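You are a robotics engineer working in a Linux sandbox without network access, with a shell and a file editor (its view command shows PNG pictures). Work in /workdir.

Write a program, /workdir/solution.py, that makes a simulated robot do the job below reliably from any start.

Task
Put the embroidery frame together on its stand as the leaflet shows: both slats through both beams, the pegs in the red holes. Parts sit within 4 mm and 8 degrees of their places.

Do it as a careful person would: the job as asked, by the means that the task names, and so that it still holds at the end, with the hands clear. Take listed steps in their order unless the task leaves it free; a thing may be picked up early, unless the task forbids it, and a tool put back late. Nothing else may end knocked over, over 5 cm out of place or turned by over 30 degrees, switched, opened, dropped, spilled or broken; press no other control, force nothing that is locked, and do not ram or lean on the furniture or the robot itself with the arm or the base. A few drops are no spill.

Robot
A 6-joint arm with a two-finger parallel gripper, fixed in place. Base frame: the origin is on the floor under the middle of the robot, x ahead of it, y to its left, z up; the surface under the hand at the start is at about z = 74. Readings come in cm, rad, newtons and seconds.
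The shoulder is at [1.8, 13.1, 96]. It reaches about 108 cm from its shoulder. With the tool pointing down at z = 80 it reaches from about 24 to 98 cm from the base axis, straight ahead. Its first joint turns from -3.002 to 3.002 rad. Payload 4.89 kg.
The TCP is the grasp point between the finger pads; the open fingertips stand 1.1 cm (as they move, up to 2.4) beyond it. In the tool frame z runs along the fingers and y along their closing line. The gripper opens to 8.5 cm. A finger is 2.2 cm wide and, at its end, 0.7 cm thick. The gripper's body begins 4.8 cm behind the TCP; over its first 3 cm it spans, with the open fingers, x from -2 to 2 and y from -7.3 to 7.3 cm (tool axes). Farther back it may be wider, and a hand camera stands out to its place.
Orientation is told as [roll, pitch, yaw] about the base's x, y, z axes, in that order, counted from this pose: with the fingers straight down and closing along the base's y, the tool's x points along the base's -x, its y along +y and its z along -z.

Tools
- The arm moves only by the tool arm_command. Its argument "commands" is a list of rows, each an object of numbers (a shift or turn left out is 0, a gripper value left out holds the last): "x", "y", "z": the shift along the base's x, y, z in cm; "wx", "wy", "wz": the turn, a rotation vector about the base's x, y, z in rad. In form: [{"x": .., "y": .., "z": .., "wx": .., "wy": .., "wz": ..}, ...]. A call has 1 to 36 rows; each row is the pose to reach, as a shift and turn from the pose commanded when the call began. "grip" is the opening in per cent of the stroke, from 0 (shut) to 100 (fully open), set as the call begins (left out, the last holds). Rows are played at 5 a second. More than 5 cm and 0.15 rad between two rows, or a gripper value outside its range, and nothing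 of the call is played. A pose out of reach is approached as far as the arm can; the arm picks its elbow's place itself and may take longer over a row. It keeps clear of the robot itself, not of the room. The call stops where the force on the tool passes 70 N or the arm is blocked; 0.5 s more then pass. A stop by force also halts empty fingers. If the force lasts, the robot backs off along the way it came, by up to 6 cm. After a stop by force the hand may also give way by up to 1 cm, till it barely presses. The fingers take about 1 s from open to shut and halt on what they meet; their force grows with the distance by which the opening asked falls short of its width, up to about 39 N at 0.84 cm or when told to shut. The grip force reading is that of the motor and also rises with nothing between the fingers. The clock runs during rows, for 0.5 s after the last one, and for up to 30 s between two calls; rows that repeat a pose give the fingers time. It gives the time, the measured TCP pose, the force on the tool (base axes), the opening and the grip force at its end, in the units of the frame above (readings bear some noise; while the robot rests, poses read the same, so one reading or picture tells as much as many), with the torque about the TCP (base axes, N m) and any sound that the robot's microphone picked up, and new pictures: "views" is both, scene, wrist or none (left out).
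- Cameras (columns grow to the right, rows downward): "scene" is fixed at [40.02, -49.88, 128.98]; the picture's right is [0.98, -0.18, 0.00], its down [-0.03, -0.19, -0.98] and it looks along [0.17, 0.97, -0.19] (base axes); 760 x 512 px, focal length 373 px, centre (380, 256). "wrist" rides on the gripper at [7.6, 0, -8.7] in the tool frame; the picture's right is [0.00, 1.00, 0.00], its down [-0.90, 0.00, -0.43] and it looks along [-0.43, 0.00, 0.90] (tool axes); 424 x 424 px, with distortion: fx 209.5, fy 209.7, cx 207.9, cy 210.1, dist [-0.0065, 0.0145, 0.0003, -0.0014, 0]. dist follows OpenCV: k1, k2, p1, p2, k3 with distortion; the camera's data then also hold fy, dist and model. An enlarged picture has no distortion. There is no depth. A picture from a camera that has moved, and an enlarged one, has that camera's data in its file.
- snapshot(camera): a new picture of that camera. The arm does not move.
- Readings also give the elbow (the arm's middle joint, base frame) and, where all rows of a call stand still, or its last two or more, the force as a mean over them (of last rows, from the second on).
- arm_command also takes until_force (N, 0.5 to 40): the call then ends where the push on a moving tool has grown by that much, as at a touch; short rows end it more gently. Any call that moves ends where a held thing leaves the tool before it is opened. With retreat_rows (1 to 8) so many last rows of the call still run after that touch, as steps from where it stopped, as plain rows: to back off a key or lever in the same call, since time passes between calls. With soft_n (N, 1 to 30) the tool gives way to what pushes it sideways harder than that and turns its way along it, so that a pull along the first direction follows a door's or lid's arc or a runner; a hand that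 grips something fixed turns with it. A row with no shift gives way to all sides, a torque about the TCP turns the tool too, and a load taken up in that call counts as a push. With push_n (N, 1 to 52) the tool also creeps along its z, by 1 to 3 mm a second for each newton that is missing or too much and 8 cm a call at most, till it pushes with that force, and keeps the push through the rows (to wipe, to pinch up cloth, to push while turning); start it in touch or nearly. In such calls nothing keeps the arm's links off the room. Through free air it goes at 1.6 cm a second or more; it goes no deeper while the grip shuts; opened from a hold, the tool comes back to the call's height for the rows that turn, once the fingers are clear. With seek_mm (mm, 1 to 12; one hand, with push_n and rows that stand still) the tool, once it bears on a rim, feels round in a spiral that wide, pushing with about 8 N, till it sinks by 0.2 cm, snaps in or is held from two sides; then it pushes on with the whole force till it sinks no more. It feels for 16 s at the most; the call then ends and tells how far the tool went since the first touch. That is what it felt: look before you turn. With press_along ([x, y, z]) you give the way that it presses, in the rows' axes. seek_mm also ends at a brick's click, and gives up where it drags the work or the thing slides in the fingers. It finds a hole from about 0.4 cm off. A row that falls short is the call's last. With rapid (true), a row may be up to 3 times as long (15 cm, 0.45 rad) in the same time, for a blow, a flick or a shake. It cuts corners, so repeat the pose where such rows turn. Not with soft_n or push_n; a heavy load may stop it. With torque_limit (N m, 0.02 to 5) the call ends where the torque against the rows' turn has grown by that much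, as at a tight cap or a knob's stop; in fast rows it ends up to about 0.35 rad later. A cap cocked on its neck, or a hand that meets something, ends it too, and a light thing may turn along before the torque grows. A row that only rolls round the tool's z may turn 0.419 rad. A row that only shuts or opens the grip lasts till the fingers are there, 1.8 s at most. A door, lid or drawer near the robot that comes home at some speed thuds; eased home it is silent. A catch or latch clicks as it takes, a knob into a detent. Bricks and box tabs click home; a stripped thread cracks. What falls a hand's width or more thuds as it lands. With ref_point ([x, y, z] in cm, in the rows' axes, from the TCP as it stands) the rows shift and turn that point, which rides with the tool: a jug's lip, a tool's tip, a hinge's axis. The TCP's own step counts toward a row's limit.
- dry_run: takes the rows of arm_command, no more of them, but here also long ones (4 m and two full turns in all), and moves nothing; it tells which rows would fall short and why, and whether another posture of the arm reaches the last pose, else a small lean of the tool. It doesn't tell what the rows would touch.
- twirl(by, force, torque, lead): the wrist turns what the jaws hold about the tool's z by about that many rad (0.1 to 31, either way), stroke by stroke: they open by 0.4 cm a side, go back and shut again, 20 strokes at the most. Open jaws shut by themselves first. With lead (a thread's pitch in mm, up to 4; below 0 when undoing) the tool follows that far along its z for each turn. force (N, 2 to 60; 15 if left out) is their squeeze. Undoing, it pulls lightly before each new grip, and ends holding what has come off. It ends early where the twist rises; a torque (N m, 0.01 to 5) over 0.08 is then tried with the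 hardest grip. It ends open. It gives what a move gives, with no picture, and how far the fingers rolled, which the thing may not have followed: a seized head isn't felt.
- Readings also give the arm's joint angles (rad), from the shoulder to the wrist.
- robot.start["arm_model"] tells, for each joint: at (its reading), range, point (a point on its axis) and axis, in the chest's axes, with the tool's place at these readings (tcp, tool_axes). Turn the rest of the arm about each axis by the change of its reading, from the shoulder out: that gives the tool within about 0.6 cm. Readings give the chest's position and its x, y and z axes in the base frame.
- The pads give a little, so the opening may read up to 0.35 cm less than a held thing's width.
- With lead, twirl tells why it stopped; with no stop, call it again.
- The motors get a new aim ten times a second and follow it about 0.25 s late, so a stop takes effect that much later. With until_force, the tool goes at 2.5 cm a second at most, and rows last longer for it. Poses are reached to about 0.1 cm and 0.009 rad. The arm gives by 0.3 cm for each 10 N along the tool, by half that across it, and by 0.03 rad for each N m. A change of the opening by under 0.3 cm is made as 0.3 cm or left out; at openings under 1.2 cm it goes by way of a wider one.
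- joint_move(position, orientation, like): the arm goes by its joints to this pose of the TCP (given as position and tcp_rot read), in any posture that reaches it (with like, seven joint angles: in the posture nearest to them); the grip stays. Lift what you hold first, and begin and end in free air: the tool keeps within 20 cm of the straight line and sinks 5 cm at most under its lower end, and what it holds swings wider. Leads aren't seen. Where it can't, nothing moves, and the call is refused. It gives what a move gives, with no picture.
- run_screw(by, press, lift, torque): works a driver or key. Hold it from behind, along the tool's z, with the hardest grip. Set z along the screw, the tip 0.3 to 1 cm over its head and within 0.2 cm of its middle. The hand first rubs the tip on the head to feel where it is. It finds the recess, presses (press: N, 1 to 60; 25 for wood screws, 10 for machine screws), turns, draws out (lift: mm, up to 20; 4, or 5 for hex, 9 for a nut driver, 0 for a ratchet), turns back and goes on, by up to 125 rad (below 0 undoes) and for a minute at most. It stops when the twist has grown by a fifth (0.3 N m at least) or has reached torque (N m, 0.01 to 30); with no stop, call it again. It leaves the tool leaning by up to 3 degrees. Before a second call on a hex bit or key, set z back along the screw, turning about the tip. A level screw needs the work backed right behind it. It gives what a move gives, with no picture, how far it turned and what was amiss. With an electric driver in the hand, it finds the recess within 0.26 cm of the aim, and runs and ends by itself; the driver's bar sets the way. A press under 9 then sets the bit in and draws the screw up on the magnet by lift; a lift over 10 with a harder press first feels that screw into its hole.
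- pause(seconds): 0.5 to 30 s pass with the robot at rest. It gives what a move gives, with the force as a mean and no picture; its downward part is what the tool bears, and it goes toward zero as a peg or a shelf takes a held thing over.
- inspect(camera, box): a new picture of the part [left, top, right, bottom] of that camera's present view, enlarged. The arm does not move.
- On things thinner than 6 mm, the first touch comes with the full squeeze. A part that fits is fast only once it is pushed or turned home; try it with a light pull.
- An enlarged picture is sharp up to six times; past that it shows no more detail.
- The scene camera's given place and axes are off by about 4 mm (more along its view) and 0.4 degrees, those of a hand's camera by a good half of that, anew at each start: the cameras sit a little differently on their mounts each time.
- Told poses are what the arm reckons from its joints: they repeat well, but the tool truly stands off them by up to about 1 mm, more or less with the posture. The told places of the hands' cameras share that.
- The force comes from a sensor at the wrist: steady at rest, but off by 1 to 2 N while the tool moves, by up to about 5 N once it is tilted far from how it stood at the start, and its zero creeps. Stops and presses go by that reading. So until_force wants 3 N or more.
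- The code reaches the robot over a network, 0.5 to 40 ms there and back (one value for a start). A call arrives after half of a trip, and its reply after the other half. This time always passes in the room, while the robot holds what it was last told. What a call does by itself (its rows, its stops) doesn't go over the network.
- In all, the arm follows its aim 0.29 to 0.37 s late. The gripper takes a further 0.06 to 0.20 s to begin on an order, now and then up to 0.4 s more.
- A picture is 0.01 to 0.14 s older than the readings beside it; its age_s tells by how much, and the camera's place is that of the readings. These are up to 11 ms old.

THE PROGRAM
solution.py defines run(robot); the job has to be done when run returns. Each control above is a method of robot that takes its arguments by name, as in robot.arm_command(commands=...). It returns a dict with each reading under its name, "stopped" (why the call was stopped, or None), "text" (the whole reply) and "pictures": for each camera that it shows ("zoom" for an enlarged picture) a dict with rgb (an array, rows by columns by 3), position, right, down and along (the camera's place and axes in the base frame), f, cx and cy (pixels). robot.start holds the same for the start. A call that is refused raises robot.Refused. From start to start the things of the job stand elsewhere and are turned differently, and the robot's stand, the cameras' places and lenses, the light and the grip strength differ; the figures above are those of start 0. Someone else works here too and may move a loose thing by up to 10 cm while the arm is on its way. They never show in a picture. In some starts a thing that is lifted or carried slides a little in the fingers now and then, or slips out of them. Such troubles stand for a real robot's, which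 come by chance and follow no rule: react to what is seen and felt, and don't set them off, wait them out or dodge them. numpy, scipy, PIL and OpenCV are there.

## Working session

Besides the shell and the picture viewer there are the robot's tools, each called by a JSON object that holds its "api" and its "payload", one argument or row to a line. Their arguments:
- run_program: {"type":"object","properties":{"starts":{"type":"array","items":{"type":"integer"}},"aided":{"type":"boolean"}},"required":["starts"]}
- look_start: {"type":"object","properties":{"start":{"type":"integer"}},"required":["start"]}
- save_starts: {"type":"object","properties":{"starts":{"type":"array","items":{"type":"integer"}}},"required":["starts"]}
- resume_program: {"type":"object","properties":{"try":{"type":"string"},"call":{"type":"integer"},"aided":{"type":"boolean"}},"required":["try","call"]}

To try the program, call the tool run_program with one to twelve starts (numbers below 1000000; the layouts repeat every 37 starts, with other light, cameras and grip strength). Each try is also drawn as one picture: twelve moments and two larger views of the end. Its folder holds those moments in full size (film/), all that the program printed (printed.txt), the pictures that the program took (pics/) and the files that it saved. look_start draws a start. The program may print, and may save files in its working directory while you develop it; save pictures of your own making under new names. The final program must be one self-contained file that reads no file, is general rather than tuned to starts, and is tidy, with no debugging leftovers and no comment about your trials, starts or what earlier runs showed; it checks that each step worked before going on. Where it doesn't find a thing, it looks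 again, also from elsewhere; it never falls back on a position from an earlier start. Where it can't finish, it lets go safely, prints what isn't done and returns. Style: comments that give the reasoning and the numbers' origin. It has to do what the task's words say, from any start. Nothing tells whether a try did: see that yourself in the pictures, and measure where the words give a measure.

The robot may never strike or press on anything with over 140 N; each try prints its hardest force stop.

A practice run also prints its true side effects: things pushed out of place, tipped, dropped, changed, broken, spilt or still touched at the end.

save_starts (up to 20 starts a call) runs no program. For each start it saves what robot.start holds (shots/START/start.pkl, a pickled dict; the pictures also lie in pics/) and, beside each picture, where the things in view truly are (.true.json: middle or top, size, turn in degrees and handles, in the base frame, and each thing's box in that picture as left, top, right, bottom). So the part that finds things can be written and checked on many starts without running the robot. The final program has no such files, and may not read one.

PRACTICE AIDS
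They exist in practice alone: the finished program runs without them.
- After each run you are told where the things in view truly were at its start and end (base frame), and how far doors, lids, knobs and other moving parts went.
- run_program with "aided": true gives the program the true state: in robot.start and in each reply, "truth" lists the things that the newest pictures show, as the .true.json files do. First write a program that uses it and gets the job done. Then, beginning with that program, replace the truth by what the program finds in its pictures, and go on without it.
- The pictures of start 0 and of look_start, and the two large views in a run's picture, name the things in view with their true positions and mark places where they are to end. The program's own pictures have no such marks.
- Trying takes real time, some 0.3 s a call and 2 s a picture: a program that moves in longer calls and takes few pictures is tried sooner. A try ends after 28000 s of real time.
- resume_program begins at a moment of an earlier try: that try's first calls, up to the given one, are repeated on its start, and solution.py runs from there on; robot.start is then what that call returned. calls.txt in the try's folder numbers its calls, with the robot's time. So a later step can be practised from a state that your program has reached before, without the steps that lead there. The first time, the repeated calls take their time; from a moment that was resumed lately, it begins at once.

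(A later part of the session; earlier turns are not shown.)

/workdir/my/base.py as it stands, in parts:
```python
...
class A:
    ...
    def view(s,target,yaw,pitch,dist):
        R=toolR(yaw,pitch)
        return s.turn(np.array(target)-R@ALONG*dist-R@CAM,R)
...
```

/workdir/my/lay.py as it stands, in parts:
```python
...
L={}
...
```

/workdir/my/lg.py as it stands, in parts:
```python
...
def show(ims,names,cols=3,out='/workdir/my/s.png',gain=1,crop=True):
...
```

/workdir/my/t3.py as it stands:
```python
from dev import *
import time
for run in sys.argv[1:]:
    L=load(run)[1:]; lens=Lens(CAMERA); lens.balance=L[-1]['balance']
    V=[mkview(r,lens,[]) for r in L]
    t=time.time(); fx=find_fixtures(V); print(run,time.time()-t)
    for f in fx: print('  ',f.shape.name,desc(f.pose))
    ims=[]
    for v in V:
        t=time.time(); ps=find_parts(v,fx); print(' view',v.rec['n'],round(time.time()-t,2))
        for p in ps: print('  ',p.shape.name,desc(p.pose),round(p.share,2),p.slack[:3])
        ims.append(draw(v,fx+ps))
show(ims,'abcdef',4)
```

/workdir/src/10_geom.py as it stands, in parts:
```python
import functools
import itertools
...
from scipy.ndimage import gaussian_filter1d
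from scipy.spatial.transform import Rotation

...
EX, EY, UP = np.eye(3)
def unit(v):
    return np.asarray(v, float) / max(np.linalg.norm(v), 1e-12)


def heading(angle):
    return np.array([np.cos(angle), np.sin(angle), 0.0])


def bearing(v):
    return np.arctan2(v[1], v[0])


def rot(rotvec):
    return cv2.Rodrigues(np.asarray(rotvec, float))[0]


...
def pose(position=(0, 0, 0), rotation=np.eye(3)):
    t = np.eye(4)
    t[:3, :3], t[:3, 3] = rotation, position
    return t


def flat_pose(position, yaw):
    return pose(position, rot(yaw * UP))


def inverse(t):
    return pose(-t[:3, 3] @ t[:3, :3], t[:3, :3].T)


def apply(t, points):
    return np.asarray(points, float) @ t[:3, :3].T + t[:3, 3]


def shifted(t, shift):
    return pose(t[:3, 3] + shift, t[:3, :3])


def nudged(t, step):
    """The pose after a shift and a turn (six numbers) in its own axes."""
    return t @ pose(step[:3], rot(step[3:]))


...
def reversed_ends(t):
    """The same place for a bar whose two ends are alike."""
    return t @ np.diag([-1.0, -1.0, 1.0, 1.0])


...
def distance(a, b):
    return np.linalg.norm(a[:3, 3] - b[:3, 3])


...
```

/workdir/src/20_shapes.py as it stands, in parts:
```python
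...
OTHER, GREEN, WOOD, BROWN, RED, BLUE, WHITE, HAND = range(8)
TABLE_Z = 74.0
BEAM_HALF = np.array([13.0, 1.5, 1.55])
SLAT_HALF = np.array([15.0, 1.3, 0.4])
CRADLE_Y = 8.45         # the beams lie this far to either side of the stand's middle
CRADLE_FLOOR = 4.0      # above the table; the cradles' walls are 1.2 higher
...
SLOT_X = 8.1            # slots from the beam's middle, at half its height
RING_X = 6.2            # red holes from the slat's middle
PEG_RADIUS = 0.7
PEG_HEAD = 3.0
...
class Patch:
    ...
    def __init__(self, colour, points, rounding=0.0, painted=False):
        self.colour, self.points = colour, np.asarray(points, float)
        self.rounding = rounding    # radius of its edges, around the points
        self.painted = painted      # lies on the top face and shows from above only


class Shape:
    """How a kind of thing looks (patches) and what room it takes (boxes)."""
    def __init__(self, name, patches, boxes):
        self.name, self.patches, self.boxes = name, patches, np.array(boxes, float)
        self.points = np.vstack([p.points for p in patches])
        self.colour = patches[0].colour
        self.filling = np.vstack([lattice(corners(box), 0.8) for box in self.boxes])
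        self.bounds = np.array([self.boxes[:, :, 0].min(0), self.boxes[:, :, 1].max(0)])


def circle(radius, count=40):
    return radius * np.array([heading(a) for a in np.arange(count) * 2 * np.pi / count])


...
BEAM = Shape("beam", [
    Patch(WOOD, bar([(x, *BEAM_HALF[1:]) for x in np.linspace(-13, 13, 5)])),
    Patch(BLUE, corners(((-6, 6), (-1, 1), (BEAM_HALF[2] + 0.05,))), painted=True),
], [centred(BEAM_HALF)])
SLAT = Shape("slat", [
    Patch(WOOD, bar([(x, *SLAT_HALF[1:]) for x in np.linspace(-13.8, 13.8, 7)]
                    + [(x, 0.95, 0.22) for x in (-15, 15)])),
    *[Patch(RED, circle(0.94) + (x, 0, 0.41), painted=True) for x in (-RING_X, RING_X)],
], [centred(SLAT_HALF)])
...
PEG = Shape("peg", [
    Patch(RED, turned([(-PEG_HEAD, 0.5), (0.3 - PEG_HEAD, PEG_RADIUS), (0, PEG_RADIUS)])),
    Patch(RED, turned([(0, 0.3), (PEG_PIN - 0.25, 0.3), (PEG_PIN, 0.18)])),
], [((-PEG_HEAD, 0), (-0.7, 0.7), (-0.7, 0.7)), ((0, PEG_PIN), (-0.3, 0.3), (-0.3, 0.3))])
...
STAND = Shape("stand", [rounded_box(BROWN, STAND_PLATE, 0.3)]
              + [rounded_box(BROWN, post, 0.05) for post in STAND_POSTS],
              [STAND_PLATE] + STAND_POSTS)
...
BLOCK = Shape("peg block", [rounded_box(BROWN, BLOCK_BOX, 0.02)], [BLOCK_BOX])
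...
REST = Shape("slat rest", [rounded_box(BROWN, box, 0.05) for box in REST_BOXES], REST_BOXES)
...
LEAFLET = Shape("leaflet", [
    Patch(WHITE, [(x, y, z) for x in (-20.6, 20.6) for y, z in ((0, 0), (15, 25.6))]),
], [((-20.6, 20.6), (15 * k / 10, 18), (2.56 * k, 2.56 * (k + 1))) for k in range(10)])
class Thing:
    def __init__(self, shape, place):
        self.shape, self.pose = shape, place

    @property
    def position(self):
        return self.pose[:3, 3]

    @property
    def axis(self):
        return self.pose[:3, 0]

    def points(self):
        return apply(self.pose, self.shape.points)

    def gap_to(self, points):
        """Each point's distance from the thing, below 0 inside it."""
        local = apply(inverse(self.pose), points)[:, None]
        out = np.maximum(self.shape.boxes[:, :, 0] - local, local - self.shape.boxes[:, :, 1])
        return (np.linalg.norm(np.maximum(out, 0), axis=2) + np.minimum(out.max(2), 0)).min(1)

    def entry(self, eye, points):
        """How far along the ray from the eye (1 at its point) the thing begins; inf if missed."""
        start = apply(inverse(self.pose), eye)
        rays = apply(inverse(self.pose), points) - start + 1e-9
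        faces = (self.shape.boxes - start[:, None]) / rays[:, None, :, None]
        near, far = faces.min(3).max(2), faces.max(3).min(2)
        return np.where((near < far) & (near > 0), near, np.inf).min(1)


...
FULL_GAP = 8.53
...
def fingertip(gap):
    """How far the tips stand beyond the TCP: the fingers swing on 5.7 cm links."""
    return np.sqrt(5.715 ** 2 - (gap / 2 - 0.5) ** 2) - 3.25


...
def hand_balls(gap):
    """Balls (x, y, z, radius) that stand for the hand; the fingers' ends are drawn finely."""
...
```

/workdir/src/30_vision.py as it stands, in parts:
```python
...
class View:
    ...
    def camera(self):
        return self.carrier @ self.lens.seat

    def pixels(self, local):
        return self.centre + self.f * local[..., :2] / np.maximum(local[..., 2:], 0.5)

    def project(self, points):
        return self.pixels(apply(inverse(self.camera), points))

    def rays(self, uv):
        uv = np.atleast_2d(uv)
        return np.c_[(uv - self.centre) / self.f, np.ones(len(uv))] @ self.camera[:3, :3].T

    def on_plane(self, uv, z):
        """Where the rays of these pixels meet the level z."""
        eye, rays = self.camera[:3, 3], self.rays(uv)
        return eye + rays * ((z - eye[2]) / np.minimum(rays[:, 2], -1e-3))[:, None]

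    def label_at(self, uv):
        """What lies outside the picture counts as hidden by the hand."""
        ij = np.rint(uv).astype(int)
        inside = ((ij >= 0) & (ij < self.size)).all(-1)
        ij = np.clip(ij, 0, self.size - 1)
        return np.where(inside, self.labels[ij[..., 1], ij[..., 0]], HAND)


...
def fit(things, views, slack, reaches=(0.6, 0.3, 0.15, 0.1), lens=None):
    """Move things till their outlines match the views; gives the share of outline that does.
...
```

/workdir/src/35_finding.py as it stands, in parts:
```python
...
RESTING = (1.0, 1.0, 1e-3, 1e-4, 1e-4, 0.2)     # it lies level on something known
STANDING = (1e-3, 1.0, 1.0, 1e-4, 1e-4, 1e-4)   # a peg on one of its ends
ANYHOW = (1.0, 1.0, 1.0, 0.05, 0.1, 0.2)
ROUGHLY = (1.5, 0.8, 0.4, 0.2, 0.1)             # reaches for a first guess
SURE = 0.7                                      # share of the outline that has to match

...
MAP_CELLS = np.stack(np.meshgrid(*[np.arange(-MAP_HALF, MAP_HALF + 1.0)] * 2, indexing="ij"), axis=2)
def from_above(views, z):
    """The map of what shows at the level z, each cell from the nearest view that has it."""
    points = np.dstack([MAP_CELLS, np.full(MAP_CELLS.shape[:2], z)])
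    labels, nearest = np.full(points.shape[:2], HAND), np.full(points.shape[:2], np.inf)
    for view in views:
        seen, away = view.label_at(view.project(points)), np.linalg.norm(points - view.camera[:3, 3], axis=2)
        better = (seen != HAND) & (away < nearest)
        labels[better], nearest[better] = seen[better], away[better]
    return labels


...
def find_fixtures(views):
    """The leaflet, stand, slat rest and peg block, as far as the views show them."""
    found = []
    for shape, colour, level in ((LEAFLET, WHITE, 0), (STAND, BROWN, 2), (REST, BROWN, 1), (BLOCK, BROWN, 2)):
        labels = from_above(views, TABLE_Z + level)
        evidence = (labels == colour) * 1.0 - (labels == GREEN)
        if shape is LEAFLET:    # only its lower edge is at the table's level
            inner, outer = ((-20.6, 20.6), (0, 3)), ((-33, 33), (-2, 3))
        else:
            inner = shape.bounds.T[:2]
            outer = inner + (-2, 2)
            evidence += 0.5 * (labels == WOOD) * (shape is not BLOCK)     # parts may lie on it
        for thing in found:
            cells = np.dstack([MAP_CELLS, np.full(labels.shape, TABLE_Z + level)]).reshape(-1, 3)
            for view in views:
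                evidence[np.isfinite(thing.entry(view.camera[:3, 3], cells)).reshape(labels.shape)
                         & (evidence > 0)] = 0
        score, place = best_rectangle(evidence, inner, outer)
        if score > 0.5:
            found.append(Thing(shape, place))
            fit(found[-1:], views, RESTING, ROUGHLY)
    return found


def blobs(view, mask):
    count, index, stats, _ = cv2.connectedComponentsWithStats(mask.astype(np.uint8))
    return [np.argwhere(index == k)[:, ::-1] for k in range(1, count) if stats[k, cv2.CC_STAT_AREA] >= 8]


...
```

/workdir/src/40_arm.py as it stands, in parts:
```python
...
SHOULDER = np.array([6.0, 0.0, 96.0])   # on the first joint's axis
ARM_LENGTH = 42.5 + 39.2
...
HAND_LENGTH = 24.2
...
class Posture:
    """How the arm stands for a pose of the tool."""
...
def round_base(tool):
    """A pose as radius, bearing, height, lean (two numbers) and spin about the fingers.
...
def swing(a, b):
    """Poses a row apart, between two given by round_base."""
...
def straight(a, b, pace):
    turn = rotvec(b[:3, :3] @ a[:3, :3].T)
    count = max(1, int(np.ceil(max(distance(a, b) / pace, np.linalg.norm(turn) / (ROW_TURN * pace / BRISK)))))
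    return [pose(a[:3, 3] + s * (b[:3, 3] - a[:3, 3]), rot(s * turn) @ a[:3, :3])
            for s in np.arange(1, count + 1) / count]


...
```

View /workdir/my/l1.png

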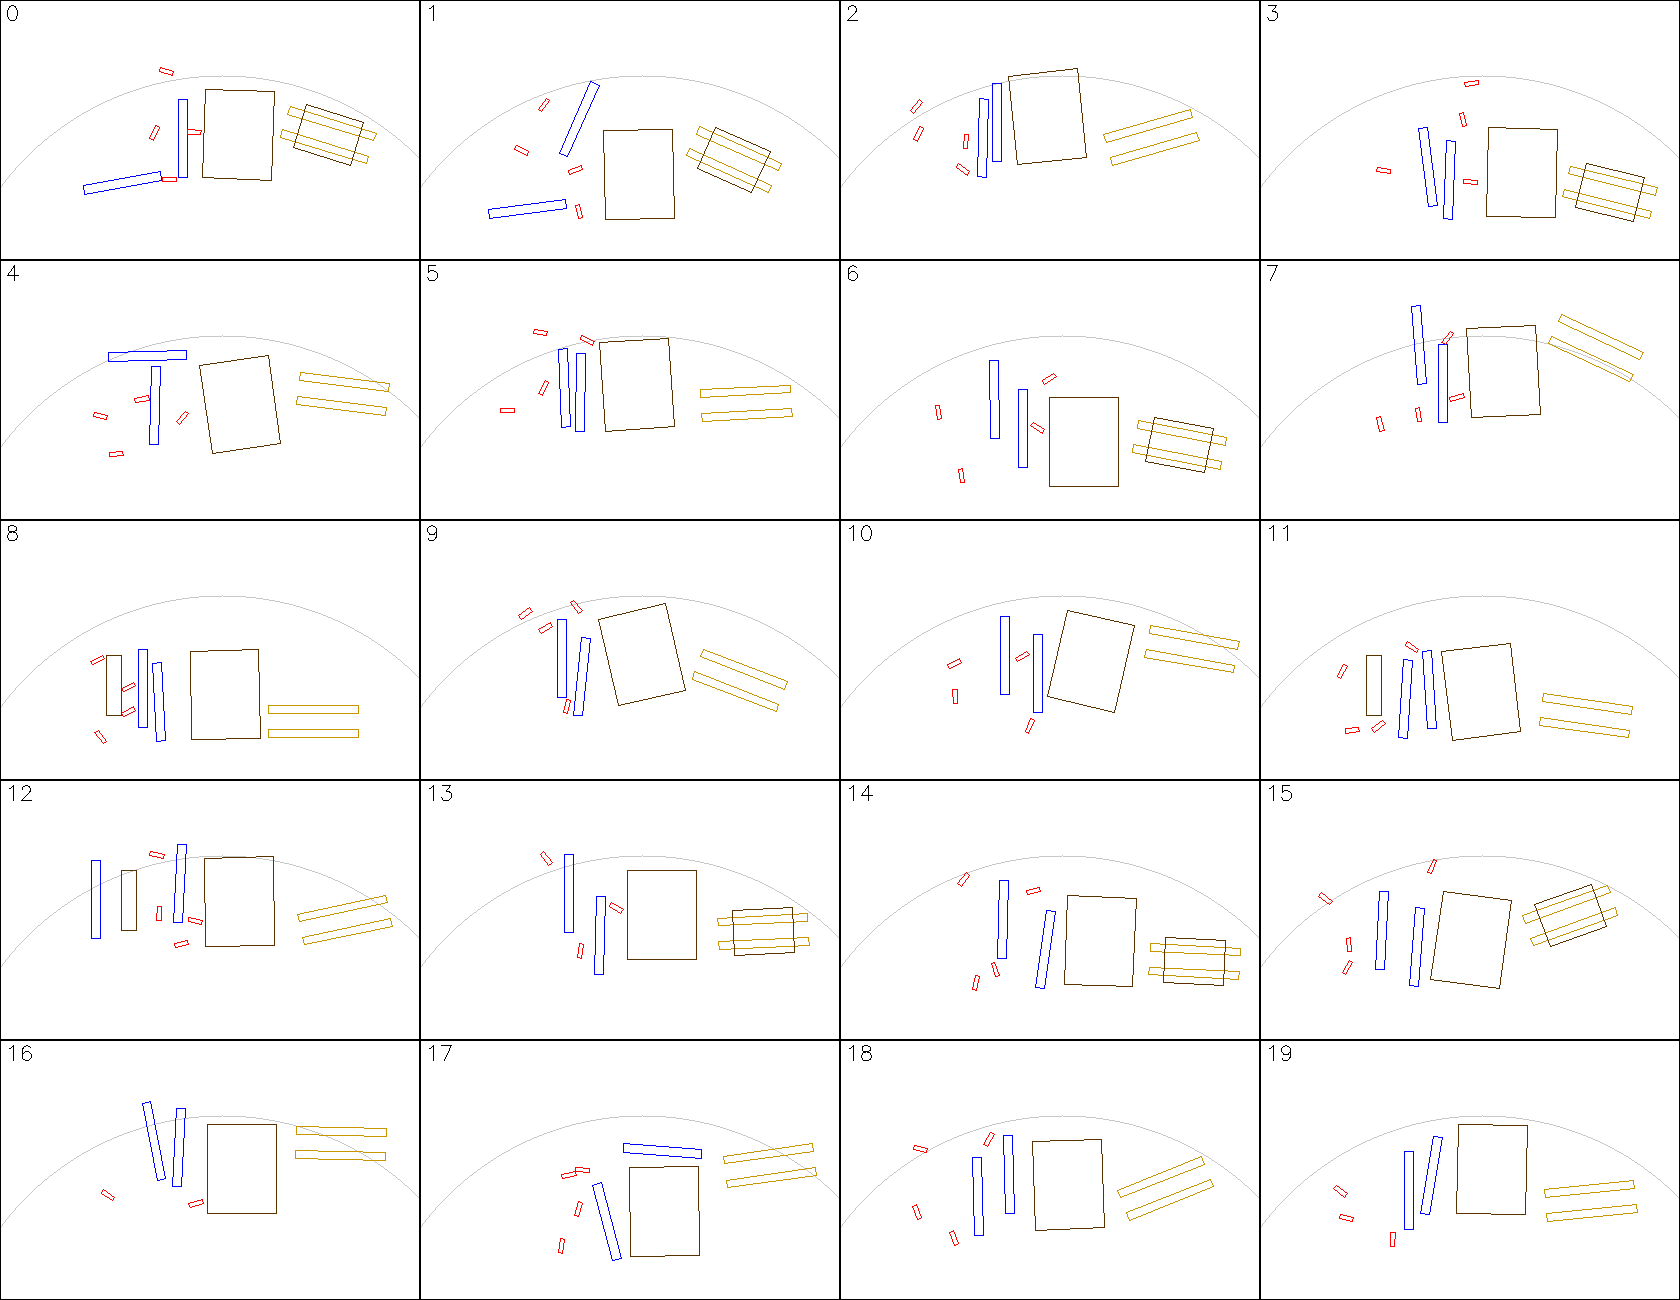

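View /workdir/start0/pics/000_scene.png

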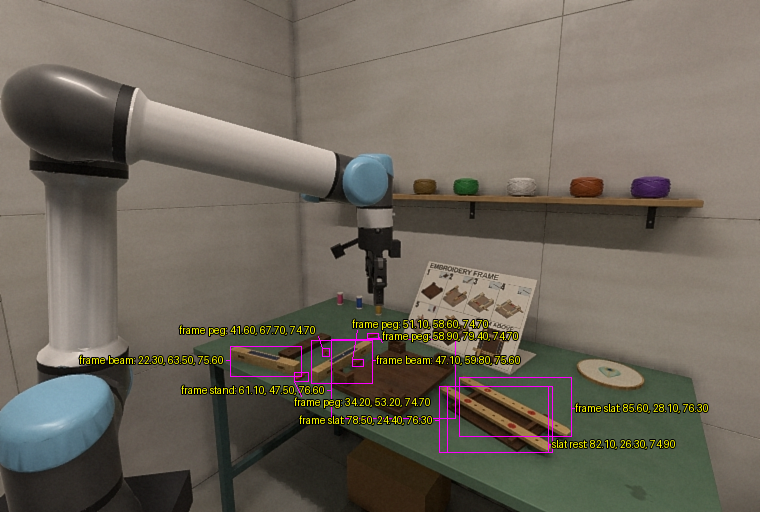

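```bash
cd /workdir && python - <<'E'
import re
s=open('src/35_finding.py').read()
a=s.index('        for thing in found:\n            cells'); b=s.index('        score, place = best_rectangle')
s=s[:a]+'''        cells = np.c_[MAP_CELLS[evidence > 0], np.full((evidence > 0).sum(), TABLE_Z + level)]
        explained = [np.isfinite(thing.entry(view.eye, cells)) for thing in found for view in views]
        evidence[evidence > 0] *= ~np.any(explained, axis=0)
'''+s[b:]
a=s.index('def blobs(view, mask)')
s=s[:a]+'''def blobs(view, colour, known):
    """The patches of a colour, but for those on known things (the leaflet has red and blue too)."""
    count, index, stats, _ = cv2.connectedComponentsWithStats((view.labels == colour).astype(np.uint8))
    for k in np.flatnonzero(stats[1:, cv2.CC_STAT_AREA] >= 8) + 1:
        blob = np.argwhere(index == k)[:, ::-1]
        ground = view.on_plane(blob[::1 + len(blob) // 50], TABLE_Z)
        explained = [np.isfinite(thing.entry(view.eye, ground)) for thing in known
                     if thing.shape is LEAFLET or colour == thing.shape.patches[-1].colour]
        if np.mean(np.any(explained, axis=0)) < 0.8:
            yield blob


def footprint(view, blob, z):
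    """Middle, bearing, length and width of a blob, if it lies at the level z."""
    middle, sides, angle = cv2.minAreaRect(view.on_plane(blob, z)[:, :2].astype(np.float32))
    return np.array([*middle, z]), np.radians(angle + 90 * (sides[1] > sides[0])), max(sides), min(sides)


def beam_guesses(view, known):
    """A beam is known by its blue strip, 12 by 2 cm."""
    for blob in blobs(view, BLUE, known):
        _, _, length, width = footprint(view, blob, TABLE_Z + 3.1)
        if 9 < length < 17 and length > 3 * width:
            guesses = []
            for floor, slack in ((0, RESTING), (CRADLE_FLOOR, RESTING), (2, ANYHOW)):
                middle, yaw, _, _ = footprint(view, blob, TABLE_Z + floor + 2 * BEAM_HALF[2])
                guesses.append((flat_pose(middle - BEAM_HALF[2] * UP, yaw), slack))
            yield BEAM, guesses


def is_ring(view, blob):
    """A slat's red ring has wood on two opposite sides."""
    middle, _, length, _ = footprint(view, blob, TABLE_Z + 2.7)
    wood = view.label_at(view.project(middle + circle(1.7, 24))) == WOOD
    return length < 3.0 and (wood[:12] & wood[12:]).sum() >= 2


def slat_guesses(view, known):
    """A slat is known by two red rings with wood between them."""
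    rings = [blob.mean(0) for blob in blobs(view, RED, known) if is_ring(view, blob)]
    for pair in itertools.combinations(rings, 2):
        a, b = view.on_plane(pair, TABLE_Z + 2.7)
        between = view.label_at(np.linspace(*pair, 30)[3:-3])
        if 11 < np.linalg.norm(a - b) < 16.5 and (between == WOOD).mean() > 0.6:
            guesses = []
            for floor, slack in ((REST.bounds[1, 2], RESTING), (0, RESTING), (2, ANYHOW), (6, ANYHOW)):
                a, b = view.on_plane(pair, TABLE_Z + floor + 2 * SLAT_HALF[2])
                guesses.append((flat_pose((a + b) / 2 - SLAT_HALF[2] * UP, bearing(b - a)), slack))
            yield SLAT, guesses


def upright(position):
    """The pose of a peg that stands pin down."""
    return pose(position, np.c_[-UP, EY, EX])


def peg_guesses(view, known):
    """Any other red blob of about its size may be a peg, lying either way or standing in the block."""
    for blob in blobs(view, RED, known):
        if is_ring(view, blob):
            continue
        sight = np.linspace(*view.on_plane([blob.mean(0)] * 2, np.array([TABLE_Z, TABLE_Z + 5])), 10)
        supports = [thing.shape for thing in known
                    if thing.shape in (STAND, REST, BLOCK) and thing.gap_to(sight).min() < 0.5]
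        guesses = []
        for floor in {0} | {shape.boxes[0, 2, 1] for shape in supports}:
            middle, yaw, length, _ = footprint(view, blob, TABLE_Z + floor + PEG_RADIUS)
            if 1.2 < length < 7:
                # The shoulder is 0.7 cm from the middle of the whole peg, whose thin pin may not show.
                ahead = np.clip(PEG_HEAD - length / 2, 0.7, 1.5)
                guesses += [(flat_pose(middle + ahead * heading(way), way), RESTING) for way in (yaw, yaw + np.pi)]
                if floor and BLOCK in supports:
                    middle = footprint(view, blob, TABLE_Z + floor + PEG_HEAD / 2)[0]
                    guesses.append((upright(middle - PEG_HEAD / 2 * UP), STANDING))
        yield PEG, guesses


def best_of(view, shape, guesses):
    """The guess that fits best, with its slack and its share of matching outline."""
    best = None
    for place, slack in guesses:
        part = Thing(shape, place, slack)
        # A free pose fits a little better than a resting one even where the part does rest.
        part.share = fit([part], [view], slack, ROUGHLY[shape is PEG:]) - 0.08 * (slack is ANYHOW)
        part.sharpness = view.f / np.linalg.norm(part.position - view.eye)
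        if best is None or part.share > best.share:
            best = part
        if best.share > 0.9 and shape is not PEG:
            break
    return best


def find_parts(view, known):
    """The beams, slats and pegs that a view shows beside the known things."""
    found = []
    for guesser in (beam_guesses, slat_guesses, peg_guesses):
        view.things = known + found
        for shape, guesses in guesser(view, view.things):
            part = best_of(view, shape, guesses)
            if part and part.share > LIKELY:
                found.append(part)
    view.things = known + found
    return found


'''
s=s.replace("SURE = 0.7                                      # share of the outline that has to match","LIKELY, SURE = 0.45, 0.65                       # shares of an outline that match")
s=s.replace("view.camera[:3, 3]","view.eye")
open('src/35_finding.py','w').write(s)
s=open('src/30_vision.py').read()
s=s.replace('''    def pixels(self, local):''','''    @property
    def eye(self):
        return self.camera[:3, 3]

    def pixels(self, local):''')
s=s.replace("eye, rays = self.camera[:3, 3], self.rays(uv)","eye, rays = self.eye, self.rays(uv)").replace("view.camera[:3, 3]","view.eye")
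open('src/30_vision.py','w').write(s)
s=open('src/20_shapes.py').read()
s=s.replace('''    def __init__(self, shape, place):
        self.shape, self.pose = shape, place
''','''    def __init__(self, shape, place, slack=None):
        self.shape, self.pose = shape, place
        self.slack = slack              # the ways in which its pose is open to doubt
        self.share = 0.0                # how much of its outline matched when it was found
        self.sharpness = 0.0            # and with how many pixels a cm it was seen
''')
open('src/20_shapes.py','w').write(s)
E
cd my && python t3.py 011_start0 011_start28; cd .. ; python my/lay.py | awk -F'|' '{print $2}' | grep -o '{.*' | sort | uniq -c
```

```text
011_start0 3.3251054286956787
   leaflet [83.26 60.96 74.  ] y-54.11 t[0. 0.]
   stand [61.01 47.08 74.  ] y42.79 t[ 0. -0.]
   slat rest [81.8  26.09 74.  ] y117.71 t[0. 0.]
   peg block [34.87 72.95 74.  ] y44.97 t[-0.  0.]
 view 3 0.52
   beam [46.71 59.73 75.55] y44.96 t[-0. -0.] 0.82 (1.0, 1.0, 0.001)
   slat [78.43 24.16 76.3 ] y117.79 t[-0.  0.] 0.88 (1.0, 1.0, 0.001)
   slat [85.54 27.88 76.3 ] y117.93 t[-0.  0.] 0.81 (1.0, 1.0, 0.001)
   peg [34.2  53.57 74.7 ] y45.82 t[ 0. -0.] 0.84 (1.0, 1.0, 0.001)
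   peg [41.47 66.8  74.7 ] y-69.19 t[0. 0.] 0.9 (1.0, 1.0, 0.001)
   peg [50.2  57.91 74.7 ] y-133.83 t[ 0. -0.] 0.75 (1.0, 1.0, 0.001)
   peg [57.9  78.83 74.7 ] y-149.09 t[0. 0.] 0.82 (1.0, 1.0, 0.001)
 view 5 0.42
   beam [21.98 63.3  75.55] y144.77 t[ 0. -0.] 0.73 (1.0, 1.0, 0.001)
   beam [46.94 59.51 75.55] y44.88 t[-0. -0.] 0.77 (1.0, 1.0, 0.001)
   peg [34.42 53.37 74.7 ] y42.04 t[0. 0.] 0.7 (1.0, 1.0, 0.001)
   peg [50.4  57.59 74.7 ] y-135.45 t[ 0. -0.] 0.72 (1.0, 1.0, 0.001)
   peg [41.69 66.6  74.7 ] y-69.16 t[0. 0.] 0.84 (1.0, 1.0, 0.001)
   peg [58.04 78.71 74.7 ] y-154.90 t[ 0. -0.] 0.75 (1.0, 1.0, 0.001)
 view 7 0.37
   beam [47.34 59.34 75.55] y44.93 t[ 0. -0.] 0.9 (1.0, 1.0, 0.001)
   beam [22.43 63.13 75.55] y144.76 t[-0. -0.] 0.87 (1.0, 1.0, 0.001)
   peg [34.92 53.26 74.7 ] y44.93 t[-0. -0.] 0.95 (1.0, 1.0, 0.001)
   peg [50.86 57.53 74.7 ] y-132.41 t[ 0. -0.] 0.68 (1.0, 1.0, 0.001)
   peg [42.13 66.56 74.7 ] y-66.85 t[-0.  0.] 0.77 (1.0, 1.0, 0.001)
   peg [58.42 78.57 74.7 ] y-153.31 t[ 0. -0.] 0.79 (1.0, 1.0, 0.001)
 view 9 0.26
   slat [78.32 24.44 76.3 ] y-62.18 t[-0. -0.] 0.9 (1.0, 1.0, 0.001)
   slat [85.4  28.16 76.3 ] y-62.15 t[-0. -0.] 0.78 (1.0, 1.0, 0.001)
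011_start28 3.299527406692505
   leaflet [ 88.81 -34.98  74.  ] y-99.43 t[-0.  0.]
   stand [ 63.14 -29.66  74.  ] y9.20 t[ 0. -0.]
   slat rest [ 53.54 -61.47  74.  ] y83.33 t[ 0. -0.]
   peg block [61.48  6.76 74.  ] y-0.17 t[ 0. -0.]
 view 3 0.28
   beam [ 59.69 -10.25  75.55] y5.02 t[0. 0.] 0.91 (1.0, 1.0, 0.001)
   beam [62.01 -3.84 75.55] y2.77 t[-0. -0.] 0.86 (1.0, 1.0, 0.001)
   peg [53.29 10.84 74.7 ] y-93.74 t[0. 0.] 0.85 (1.0, 1.0, 0.001)
   peg [77.52  8.43 74.7 ] y144.55 t[0. 0.] 0.85 (1.0, 1.0, 0.001)
   peg [88.93 -6.3  74.7 ] y-168.24 t[ 0. -0.] 0.83 (1.0, 1.0, 0.001)
 view 5 0.28
   beam [ 59.69 -10.19  75.55] y5.02 t[ 0. -0.] 0.93 (1.0, 1.0, 0.001)
   beam [62.02 -3.72 75.55] y2.82 t[0. 0.] 0.88 (1.0, 1.0, 0.001)
   peg [53.36 10.88 74.7 ] y-92.58 t[0. 0.] 0.78 (1.0, 1.0, 0.001)
   peg [77.5   8.47 74.7 ] y146.25 t[ 0. -0.] 0.92 (1.0, 1.0, 0.001)
   peg [91.55 -5.81 74.7 ] y9.72 t[-0. -0.] 0.76 (1.0, 1.0, 0.001)
 view 7 0.29
   beam [62.   -3.53 75.55] y2.88 t[-0. -0.] 0.96 (1.0, 1.0, 0.001)
   beam [59.67 -9.97 75.55] y5.08 t[-0. -0.] 0.93 (1.0, 1.0, 0.001)
   slat [ 49.59 -61.14  76.3 ] y-96.75 t[ 0. -0.] 0.92 (1.0, 1.0, 0.001)
   slat [ 57.58 -62.08  76.3 ] y-96.73 t[-0.  0.] 0.82 (1.0, 1.0, 0.001)
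   peg [88.89 -6.18 74.7 ] y-166.24 t[0. 0.] 0.93 (1.0, 1.0, 0.001)
 view 9 0.15
   slat [ 49.71 -61.07  76.3 ] y-96.78 t[ 0. -0.] 0.9 (1.0, 1.0, 0.001)
   slat [ 57.78 -62.01  76.3 ] y-96.97 t[ 0. -0.] 0.92 (1.0, 1.0, 0.001)
      1 {73.7, 73.8, 74.0, 75.9} {0, 90}
      2 {73.8, 74.0, 75.9} {0, 90}
      1 {73.9, 73.7, 74.0, 75.9} {0, 90}
      5 {73.9, 74.0, 75.9} {0, 90}
      1 {74.0, 75.9, 74.3} {0, 90, 3}
     27 {74.0, 75.9} {0, 90}
```

```bash
cd /workdir && cat > src/50_bench.py <<'E'
# ----------------------------------------------------------------------------
# The bench: where things are, and where there is room
# ----------------------------------------------------------------------------

HEADROOM = TABLE_Z + 10.5       # above the finished frame (9 cm) and whatever lies about
ROBOT_BODY = Thing(Shape("robot", BLOCK.patches, [((-25, 22), (-25, 25), (0, 115))]), pose())

# A place in the frame is a shape, an end of the stand (x) and a side of it (y).
PLACES = ([(BEAM, 0, side) for side in (-1, 1)] + [(SLAT, end, 0) for end in (-1, 1)]
          + [(PEG, end, side) for end in (-1, 1) for side in (-1, 1)])


def bulk(gap, shape=None, in_hand=None):
    """Balls in the tool's axes for the hand, and for a part in it."""
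    hand = hand_balls(round(min(gap, FULL_GAP), 1))
    if shape is None:
        return hand
    return np.vstack([hand, np.c_[apply(in_hand, shape.filling), np.zeros(len(shape.filling))]])


def lowest(tool, balls):
    return (apply(tool, balls[:, :3])[:, 2] - balls[:, 3]).min()


def above(tool, balls):
    """The pose straight above at which the hand is clear of all low things."""
    return shifted(tool, max(HEADROOM - lowest(tool, balls), 0) * UP)


def is_gone(view, part):
    """Whether a view shows a part's place, but not the part."""
    points = apply(part.pose, np.outer(np.linspace(*part.shape.bounds[:, 0] * 0.8, 12), EX))
    labels = view.label_at(view.project(points))
    shown = labels != HAND
    for other in view.things:
        shown &= other.entry(view.eye, points) > 1
    colours = [patch.colour for patch in part.shape.patches]
    return shown.mean() > 0.6 and np.isin(labels[shown], colours).mean() < 0.4


class Bench:
    def __init__(self):
        self.fixtures, self.loose = [], []
        self.fitted = {}                # the part in each filled place
        self.green = np.zeros(MAP_CELLS.shape[:2], np.uint8)
        self.fence = None

    @property
    def settled(self):
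        return self.fixtures + list(self.fitted.values())

    @property
    def things(self):
        return self.settled + self.loose

    @property
    def stand(self):
        return next((thing for thing in self.fixtures if thing.shape is STAND), None)

    def map_table(self, views):
        """Note where bare table shows. Walls may stand right behind it, so the arm keeps over it."""
        bare = (from_above(views, TABLE_Z) == GREEN).astype(np.uint8)
        self.green |= cv2.morphologyEx(bare, cv2.MORPH_OPEN, np.ones((5, 5)))
        self.fence = ConvexHull(np.vstack([MAP_CELLS[self.green > 0], (SHOULDER + circle(50))[:, :2]])).equations

    def note_parts(self, view):
        """Bring the loose parts up to date with a view; gives those that it shows."""
        found = [part for part in find_parts(view, self.settled)
                 if np.hypot(*(part.position - SHOULDER)[:2]) < ARM_LENGTH + HAND_LENGTH + 5]
        kept, stale = [], []
        for old in self.loose:
            twins = [new for new in found if old.gap_to(apply(new.pose, new.shape.filling)).min() < -0.35]
            if not twins and not is_gone(view, old):
                kept.append(old)
            elif len(twins) == 1 and distance(old.pose, twins[0].pose) < 3 and (
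                    old.share * old.sharpness > twins[0].share * twins[0].sharpness) and (
                    distance(old.pose, twins[0].pose) < 0.8 or old.shape is PEG and old.share > twins[0].share):
                kept.append(old)        # it has not moved, and was seen better before
                stale += twins
        self.loose = kept + [part for part in found if part not in stale]
        return found

    def goal(self, place):
        """The pose of the part in a place, from what carries it as that truly lies."""
        shape, end, side = place
        if shape is BEAM:
            return self.stand.pose @ pose((0, side * CRADLE_Y, CRADLE_FLOOR + BEAM_HALF[2]))
        if shape is SLAT:
            a, b = (apply(self.fitted[BEAM, 0, k].pose, end * SLOT_X * EX) for k in (-1, 1))
            return flat_pose((a + b) / 2, bearing(b - a))
        slat = self.fitted[SLAT, end, 0].pose
        return slat @ upright((side * RING_X, 0, SLAT_HALF[2]))

    def gaps(self, points, without=(), horizon=8.0):
        """Each point's distance from the nearest thing or wall, as far as the horizon."""
        gaps = np.minimum(horizon, -(points[:, :2] @ self.fence[:, :2].T + self.fence[:, 2]).max(1))
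        for thing in self.things + [ROBOT_BODY]:
            if thing not in without:
                own = apply(inverse(thing.pose), points)
                near = ((own > thing.shape.bounds[0] - horizon) & (own < thing.shape.bounds[1] + horizon)).all(1)
                # The leaflet is thin card and only roughly measured: it gets a wider berth.
                gaps[near] = np.minimum(gaps[near], thing.gap_to(points[near]) - 1.0 * (thing.shape is LEAFLET))
        return gaps

    def room(self, tool, balls, without=()):
        """The least distance of hand and wrist from anything; below 0 if they cannot be there."""
        posture = Posture(tool)
        if posture.spare < 0.5 or min(lowest(tool, balls), lowest(pose(), posture.balls)) < TABLE_Z:
            return -1.0
        return min((self.gaps(apply(tool, balls[:, :3]), without, 7.0) - balls[:, 3]).min(),
                   (self.gaps(posture.balls[:, :3], without) - posture.balls[:, 3]).min())

    def room_down(self, tool, balls, without=()):
        """The least room on the way straight down to a pose."""
        room = np.inf
        for height in (0, 0.8, 1.8, 3.2, 5, above(tool, balls)[2, 3] - tool[2, 3]):
            room = min(room, self.room(shifted(tool, height * UP), balls, without))
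            if room < 0:
                break
        return room

    def route(self, start, goal, balls):
        """A free way between two poses above the low things: direct, higher, or drawn in; or None."""
        a, b = round_base(start), round_base(goal)
        margin = min(1.0, self.room(start, balls) - 0.1, self.room(goal, balls) - 0.1)
        detours = [[np.r_[min(p[0], radius), p[1], max(a[2], b[2]) + rise, p[3:]] for p in (a, b)]
                   for rise in (0, 6, 14, 24) for radius in (110, 88, 80, 68, 55)]
        for detour in [[]] + detours:
            stops = [a] + detour + [b]
            path = [tool for leg in zip(stops, stops[1:]) for tool in swing(*leg)]
            if all(lowest(tool, balls) > HEADROOM - 0.5 and self.room(tool, balls) > margin for tool in path):
                return path
        return None

    def free_spots(self, part):
        """Poses on bare table, in easy reach and well apart from all else, the nearest first."""
        margin = 5.0    # for the fingers, and for a peg that rolls a little
        bare = cv2.erode(self.green, np.ones((7, 7)))
        level = TABLE_Z + part.shape.bounds[1, 2]
        spots = [SHOULDER + radius * heading(angle) + (level - SHOULDER[2]) * UP
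                 for radius in range(52, 86, 4) for angle in np.arange(-np.pi, np.pi, 0.06)]
        for spot in sorted(spots, key=lambda spot: np.linalg.norm(spot - part.position)):
            for turn in (0.6, -0.6, 1.2, -1.2, 1.9, -1.9, 2.6, -2.6):
                place = flat_pose(spot, bearing(spot - SHOULDER) + turn)
                line = apply(place, np.outer(np.linspace(*part.shape.bounds[:, 0], 12), EX))
                cells = np.rint(line[:, :2]).astype(int) + MAP_HALF
                if (bare[cells[:, 0], cells[:, 1]].all() and self.gaps(line, [part]).min() > margin
                        and self.stand.gap_to(line).min() > 2 * margin):
                    yield place


E
cat > src/60_plans.py <<'E'
# ----------------------------------------------------------------------------
# Choosing how to take a part
# ----------------------------------------------------------------------------

SLAT_START = 25.8       # a slat this far out of its place has its tip just before the first beam
SNUG = 0.12             # the least room that the fingers are given


def width(shape):
    return 2 * shape.bounds[1, 1]


class Hold:
    """A way to hold a part that lies along x, with the tool's pose in the part's axes.

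    The pads sit at along, with their lowest corner at depth. The fingers lean forward
    by pitch and sideways by roll, and come askew by skew (degrees).
    """

    def __init__(self, shape, cost, along, depth, pitch, roll=0, skew=0):
        self.cost, self.along = cost, along
        pitch, roll, skew = np.radians([pitch, roll, skew])
        fingers, forward = np.sin(pitch) * EX - np.cos(pitch) * UP, np.cos(pitch) * EX + np.sin(pitch) * UP
        # The last 2.2 cm of a pad are a square; this is its middle.
        middle = (depth + 1.1 * (np.cos(pitch) + abs(np.sin(pitch)))) * UP
        tool = pose(middle - (fingertip(width(shape)) - 1.1) * fingers,
                    np.c_[forward, np.cross(fingers, forward), fingers])
        self.tool = pose(along * EX, rot(roll * EX) @ rot(skew * UP)) @ tool
        self.span = width(shape) / np.cos(skew) + 2.2 * abs(np.tan(skew))


def by_cost(holds):
    return sorted(holds, key=lambda hold: hold.cost)


# Holds that will do for fitting. A beam is taken near its middle. A slat is taken at its
# rear end, which stays outside the frame. A peg is taken by its head with the fingers
# leaning toward the pin, so that they still point downward once it is stood up.
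FITTING_HOLDS = {
    BEAM: by_cost(Hold(BEAM, abs(along) / 4 + abs(pitch) / 20 + 2 * (depth > 0), along, depth, pitch)
                  for along in (0, -3, 3, -6, 6) for depth in (-0.25, 0.55) for pitch in (0, 15, -15, 30)),
    SLAT: by_cost(Hold(SLAT, abs(pitch) / 10 + 3 * (depth > -0.5), -12.4, depth, pitch)
                  for depth in (-0.9, -0.28) for pitch in (0, 10, -10, 20, 30)),
    PEG: by_cost(Hold(PEG, abs(pitch - 50) / 10 + 3 * (along < -2), along, -0.56, pitch)
                 for along in (-2.0, -2.4) for pitch in (50, 43, 57, 36)),
}

# Holds that only serve to bring a part to where it can be taken properly.
FETCHING_HOLDS = {
    shape: by_cost(Hold(shape, abs(along - centre) / 5 + abs(pitch) / 25 + abs(roll) / 10 + abs(skew) / 10 + k,
                        along, depth, pitch, roll, skew)
                   for along in alongs for k, depth in enumerate(depths) for pitch in (0, 20, -20, 40, -40)
                   for roll in rolls for skew in skews)
    for shape, centre, alongs, depths, rolls, skews in (
        (BEAM, 0, (0, -5, 5, -9, 9), (-0.25, 0.55), (0, 10, -10, 20, -20), (0,)),
        (SLAT, 0, (0, -5, 5, -12.4, 12.4), (-0.9, -0.5, -0.28), (0, 10, -10, 20, -20, 28, -28), (0,)),
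        (PEG, -1.5, (-1.5, -0.5, -2.5), (-0.56, -0.3, -0.12), (0, 7, -7, 14, -14), (0, 25, -25)))}


def lying_frames(part, any_hold):
    """The poses of a part that look alike and that a hold may be counted from."""
    if part.shape is PEG and abs(part.axis[2]) > 0.8:
        return [nudged(part.pose, (0, 0, 0, turn, 0, 0)) for turn in np.radians(np.arange(0, 360, 30))]
    if part.shape is PEG:
        side = unit(np.cross(UP, part.axis))
        return [pose(part.position, np.c_[part.axis, side, np.cross(part.axis, side)])]
    return [part.pose, reversed_ends(part.pose)]


def goal_frames(shape, goal, side):
    """The poses that fill a place. The hand comes to a peg's hole from inside the frame."""
    if shape is PEG:
        return [nudged(goal, (0, 0, 0, np.pi * (side > 0) + turn, 0, 0))
                for turn in np.radians([0, 15, -15, 28, -28, 40, -40])]
    return [goal, reversed_ends(goal)]


Plan = collections.namedtuple("Plan", "cost frame hold gap goal")


def crowding(room):
    """What it costs to work with little room."""
    return 4 * max(0.75 - room, 0) if room > SNUG else np.inf


def ways_to_take(bench, part, hold):
    """(cost, frame, opening) for each way round that a hold can be had."""
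    for frame in lying_frames(part, hold):
        tool, best = frame @ hold.tool, (-np.inf, None)
        if Posture(tool).spare < 0.5:
            continue
        for play in (0.8, 0.5, 0.25):
            gap = hold.span + 2 * play
            if best[0] < play:
                best = max(best, (min(play, bench.room_down(tool, bulk(gap), [part])), gap))
        if best[0] > SNUG:
            yield crowding(best[0]) + 0.3 * max(4 - Posture(tool).spare, 0), frame, best[1]


def cost_to_leave(bench, part, hold, goal, run_up=0.0):
    """What it costs to bring a held part to its goal, lengthwise for the last run_up, and let go."""
    tool, hand = goal @ hold.tool, bulk(hold.span + 1.0)
    room = bench.room_down(tool, hand, [part])
    spare = Posture(tool).spare
    if run_up and room > SNUG:
        loaded = bulk(hold.span, part.shape, inverse(hold.tool))
        start = shifted(tool, -run_up * goal[:3, 0])
        room = min(room, bench.room_down(start, loaded, [part]),
                   *(bench.room(step, hand, [part]) for step in straight(start, tool, 4.0)))
        spare = min(spare, Posture(start).spare)
    return crowding(room) + 0.3 * max(4 - spare, 0)


def plan_fitting(bench, part, goals):
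    """The best way to take a part and fit it, or None."""
    best = None
    for hold in FITTING_HOLDS[part.shape]:
        if best and hold.cost >= best.cost:
            break
        ways = list(ways_to_take(bench, part, hold))
        if ways:
            cost, frame, gap = min(ways, key=lambda way: way[0])
            costs = [cost + hold.cost + cost_to_leave(bench, part, hold, goal, SLAT_START * (part.shape is SLAT))
                     for goal in goals]
            if min(costs) < (best.cost if best else np.inf):
                best = Plan(min(costs), frame, hold, gap, goals[np.argmin(costs)])
    return best


def plan_fetching(bench, part, goals):
    """A way to lay a part where it can be taken for fitting, or None."""
    ways = []
    for hold in FETCHING_HOLDS[part.shape]:
        if len(ways) >= 4 and hold.cost >= ways[3].cost:
            break
        ways += [Plan(hold.cost + cost, frame, hold, gap, None) for cost, frame, gap in ways_to_take(bench, part, hold)]
        ways.sort(key=lambda way: way.cost)
    here = part.pose
    for spot in itertools.islice(bench.free_spots(part), 300 * bool(ways)):
        way = next((way for way in ways[:4] if cost_to_leave(bench, part, way.hold, spot) < 1), None)
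        part.pose = spot
        good = way and plan_fitting(bench, part, goals)
        part.pose = here
        if good:
            return way._replace(goal=spot)
    return None


E
python - <<'E'
s=open('/workdir/src/10_geom.py').read()
s=s.replace("import functools","import collections\nimport functools").replace("from scipy.spatial.transform","from scipy.spatial import ConvexHull\nfrom scipy.spatial.transform")
open('/workdir/src/10_geom.py','w').write(s)
E
python - <<'E'
import sys; sys.path.insert(0,'/workdir/my')
from lay import L
for s in (0,8,21):
    for t in L[s][1]: print(s,t['name'],t['centre'],t['size'],t['yaw'],t['tilt'])
E
```

```text
0 frame stand [61.1, 47.5, 76.6] [23.0, 29.6, 5.2] -47.0 0
0 frame beam [47.1, 59.8, 75.6] [3.0, 26.0, 3.2] -45.0 0
0 frame beam [22.3, 63.5, 75.6] [3.0, 26.0, 3.2] -125.0 0
0 frame slat [78.5, 24.4, 76.3] [30.0, 2.6, 0.8] -62.0 0
0 frame slat [85.6, 28.1, 76.3] [30.0, 2.6, 0.8] -62.0 0
0 frame peg [41.6, 67.7, 74.7] [1.4, 1.4, 4.6] -159.0 90
0 frame peg [34.2, 53.2, 74.7] [1.4, 1.4, 4.6] -46.0 90
0 frame peg [58.9, 79.4, 74.7] [1.4, 1.4, 4.6] 117.0 90
0 frame peg [51.1, 58.6, 74.7] [1.4, 1.4, 4.6] 133.0 90
0 slat rest [82.1, 26.3, 74.9] [20.0, 15.0, 1.9] -62.0 0
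8 frame stand [48.4, 41.2, 76.6] [23.0, 29.6, 5.2] -44.0 0
8 frame beam [31.2, 55.1, 75.6] [3.0, 26.0, 3.2] 138.0 0
8 frame beam [30.5, 62.3, 75.6] [3.0, 26.0, 3.2] -45.0 0
8 frame slat [60.1, 11.5, 76.3] [30.0, 2.6, 0.8] -45.0 0
8 frame slat [65.8, 17.1, 76.3] [30.0, 2.6, 0.8] -45.0 0
8 frame peg [27.4, 65.9, 74.7] [1.4, 1.4, 4.6] -19.0 90
8 frame peg [26.5, 79.6, 74.7] [1.4, 1.4, 4.6] 161.0 90
8 frame peg [9.1, 60.6, 74.7] [1.4, 1.4, 4.6] -99.0 90
8 frame peg [21.6, 60.1, 74.7] [1.4, 1.4, 4.6] -16.0 90
8 peg block [24.4, 69.7, 75.0] [5.0, 20.0, 2.0] -45.0 0
21 frame stand [48.6, 49.4, 76.6] [23.0, 29.6, 5.2] -39.0 0
21 frame beam [30.9, 60.9, 75.6] [3.0, 26.0, 3.2] -51.0 0
21 frame beam [30.4, 69.4, 75.6] [3.0, 26.0, 3.2] -45.0 0
21 frame slat [71.0, 24.2, 76.3] [30.0, 2.6, 0.8] -65.0 0
21 frame slat [78.3, 27.5, 76.3] [30.0, 2.6, 0.8] -65.0 0
21 frame peg [16.5, 81.0, 74.7] [1.4, 1.4, 4.6] -121.0 90
21 frame peg [33.3, 79.8, 74.7] [1.4, 1.4, 4.6] -42.0 90
21 frame peg [29.2, 85.7, 76.7] [1.4, 1.4, 4.6] 104.0 3
21 frame peg [28.6, 73.1, 74.7] [1.4, 1.4, 4.6] -43.0 90
```

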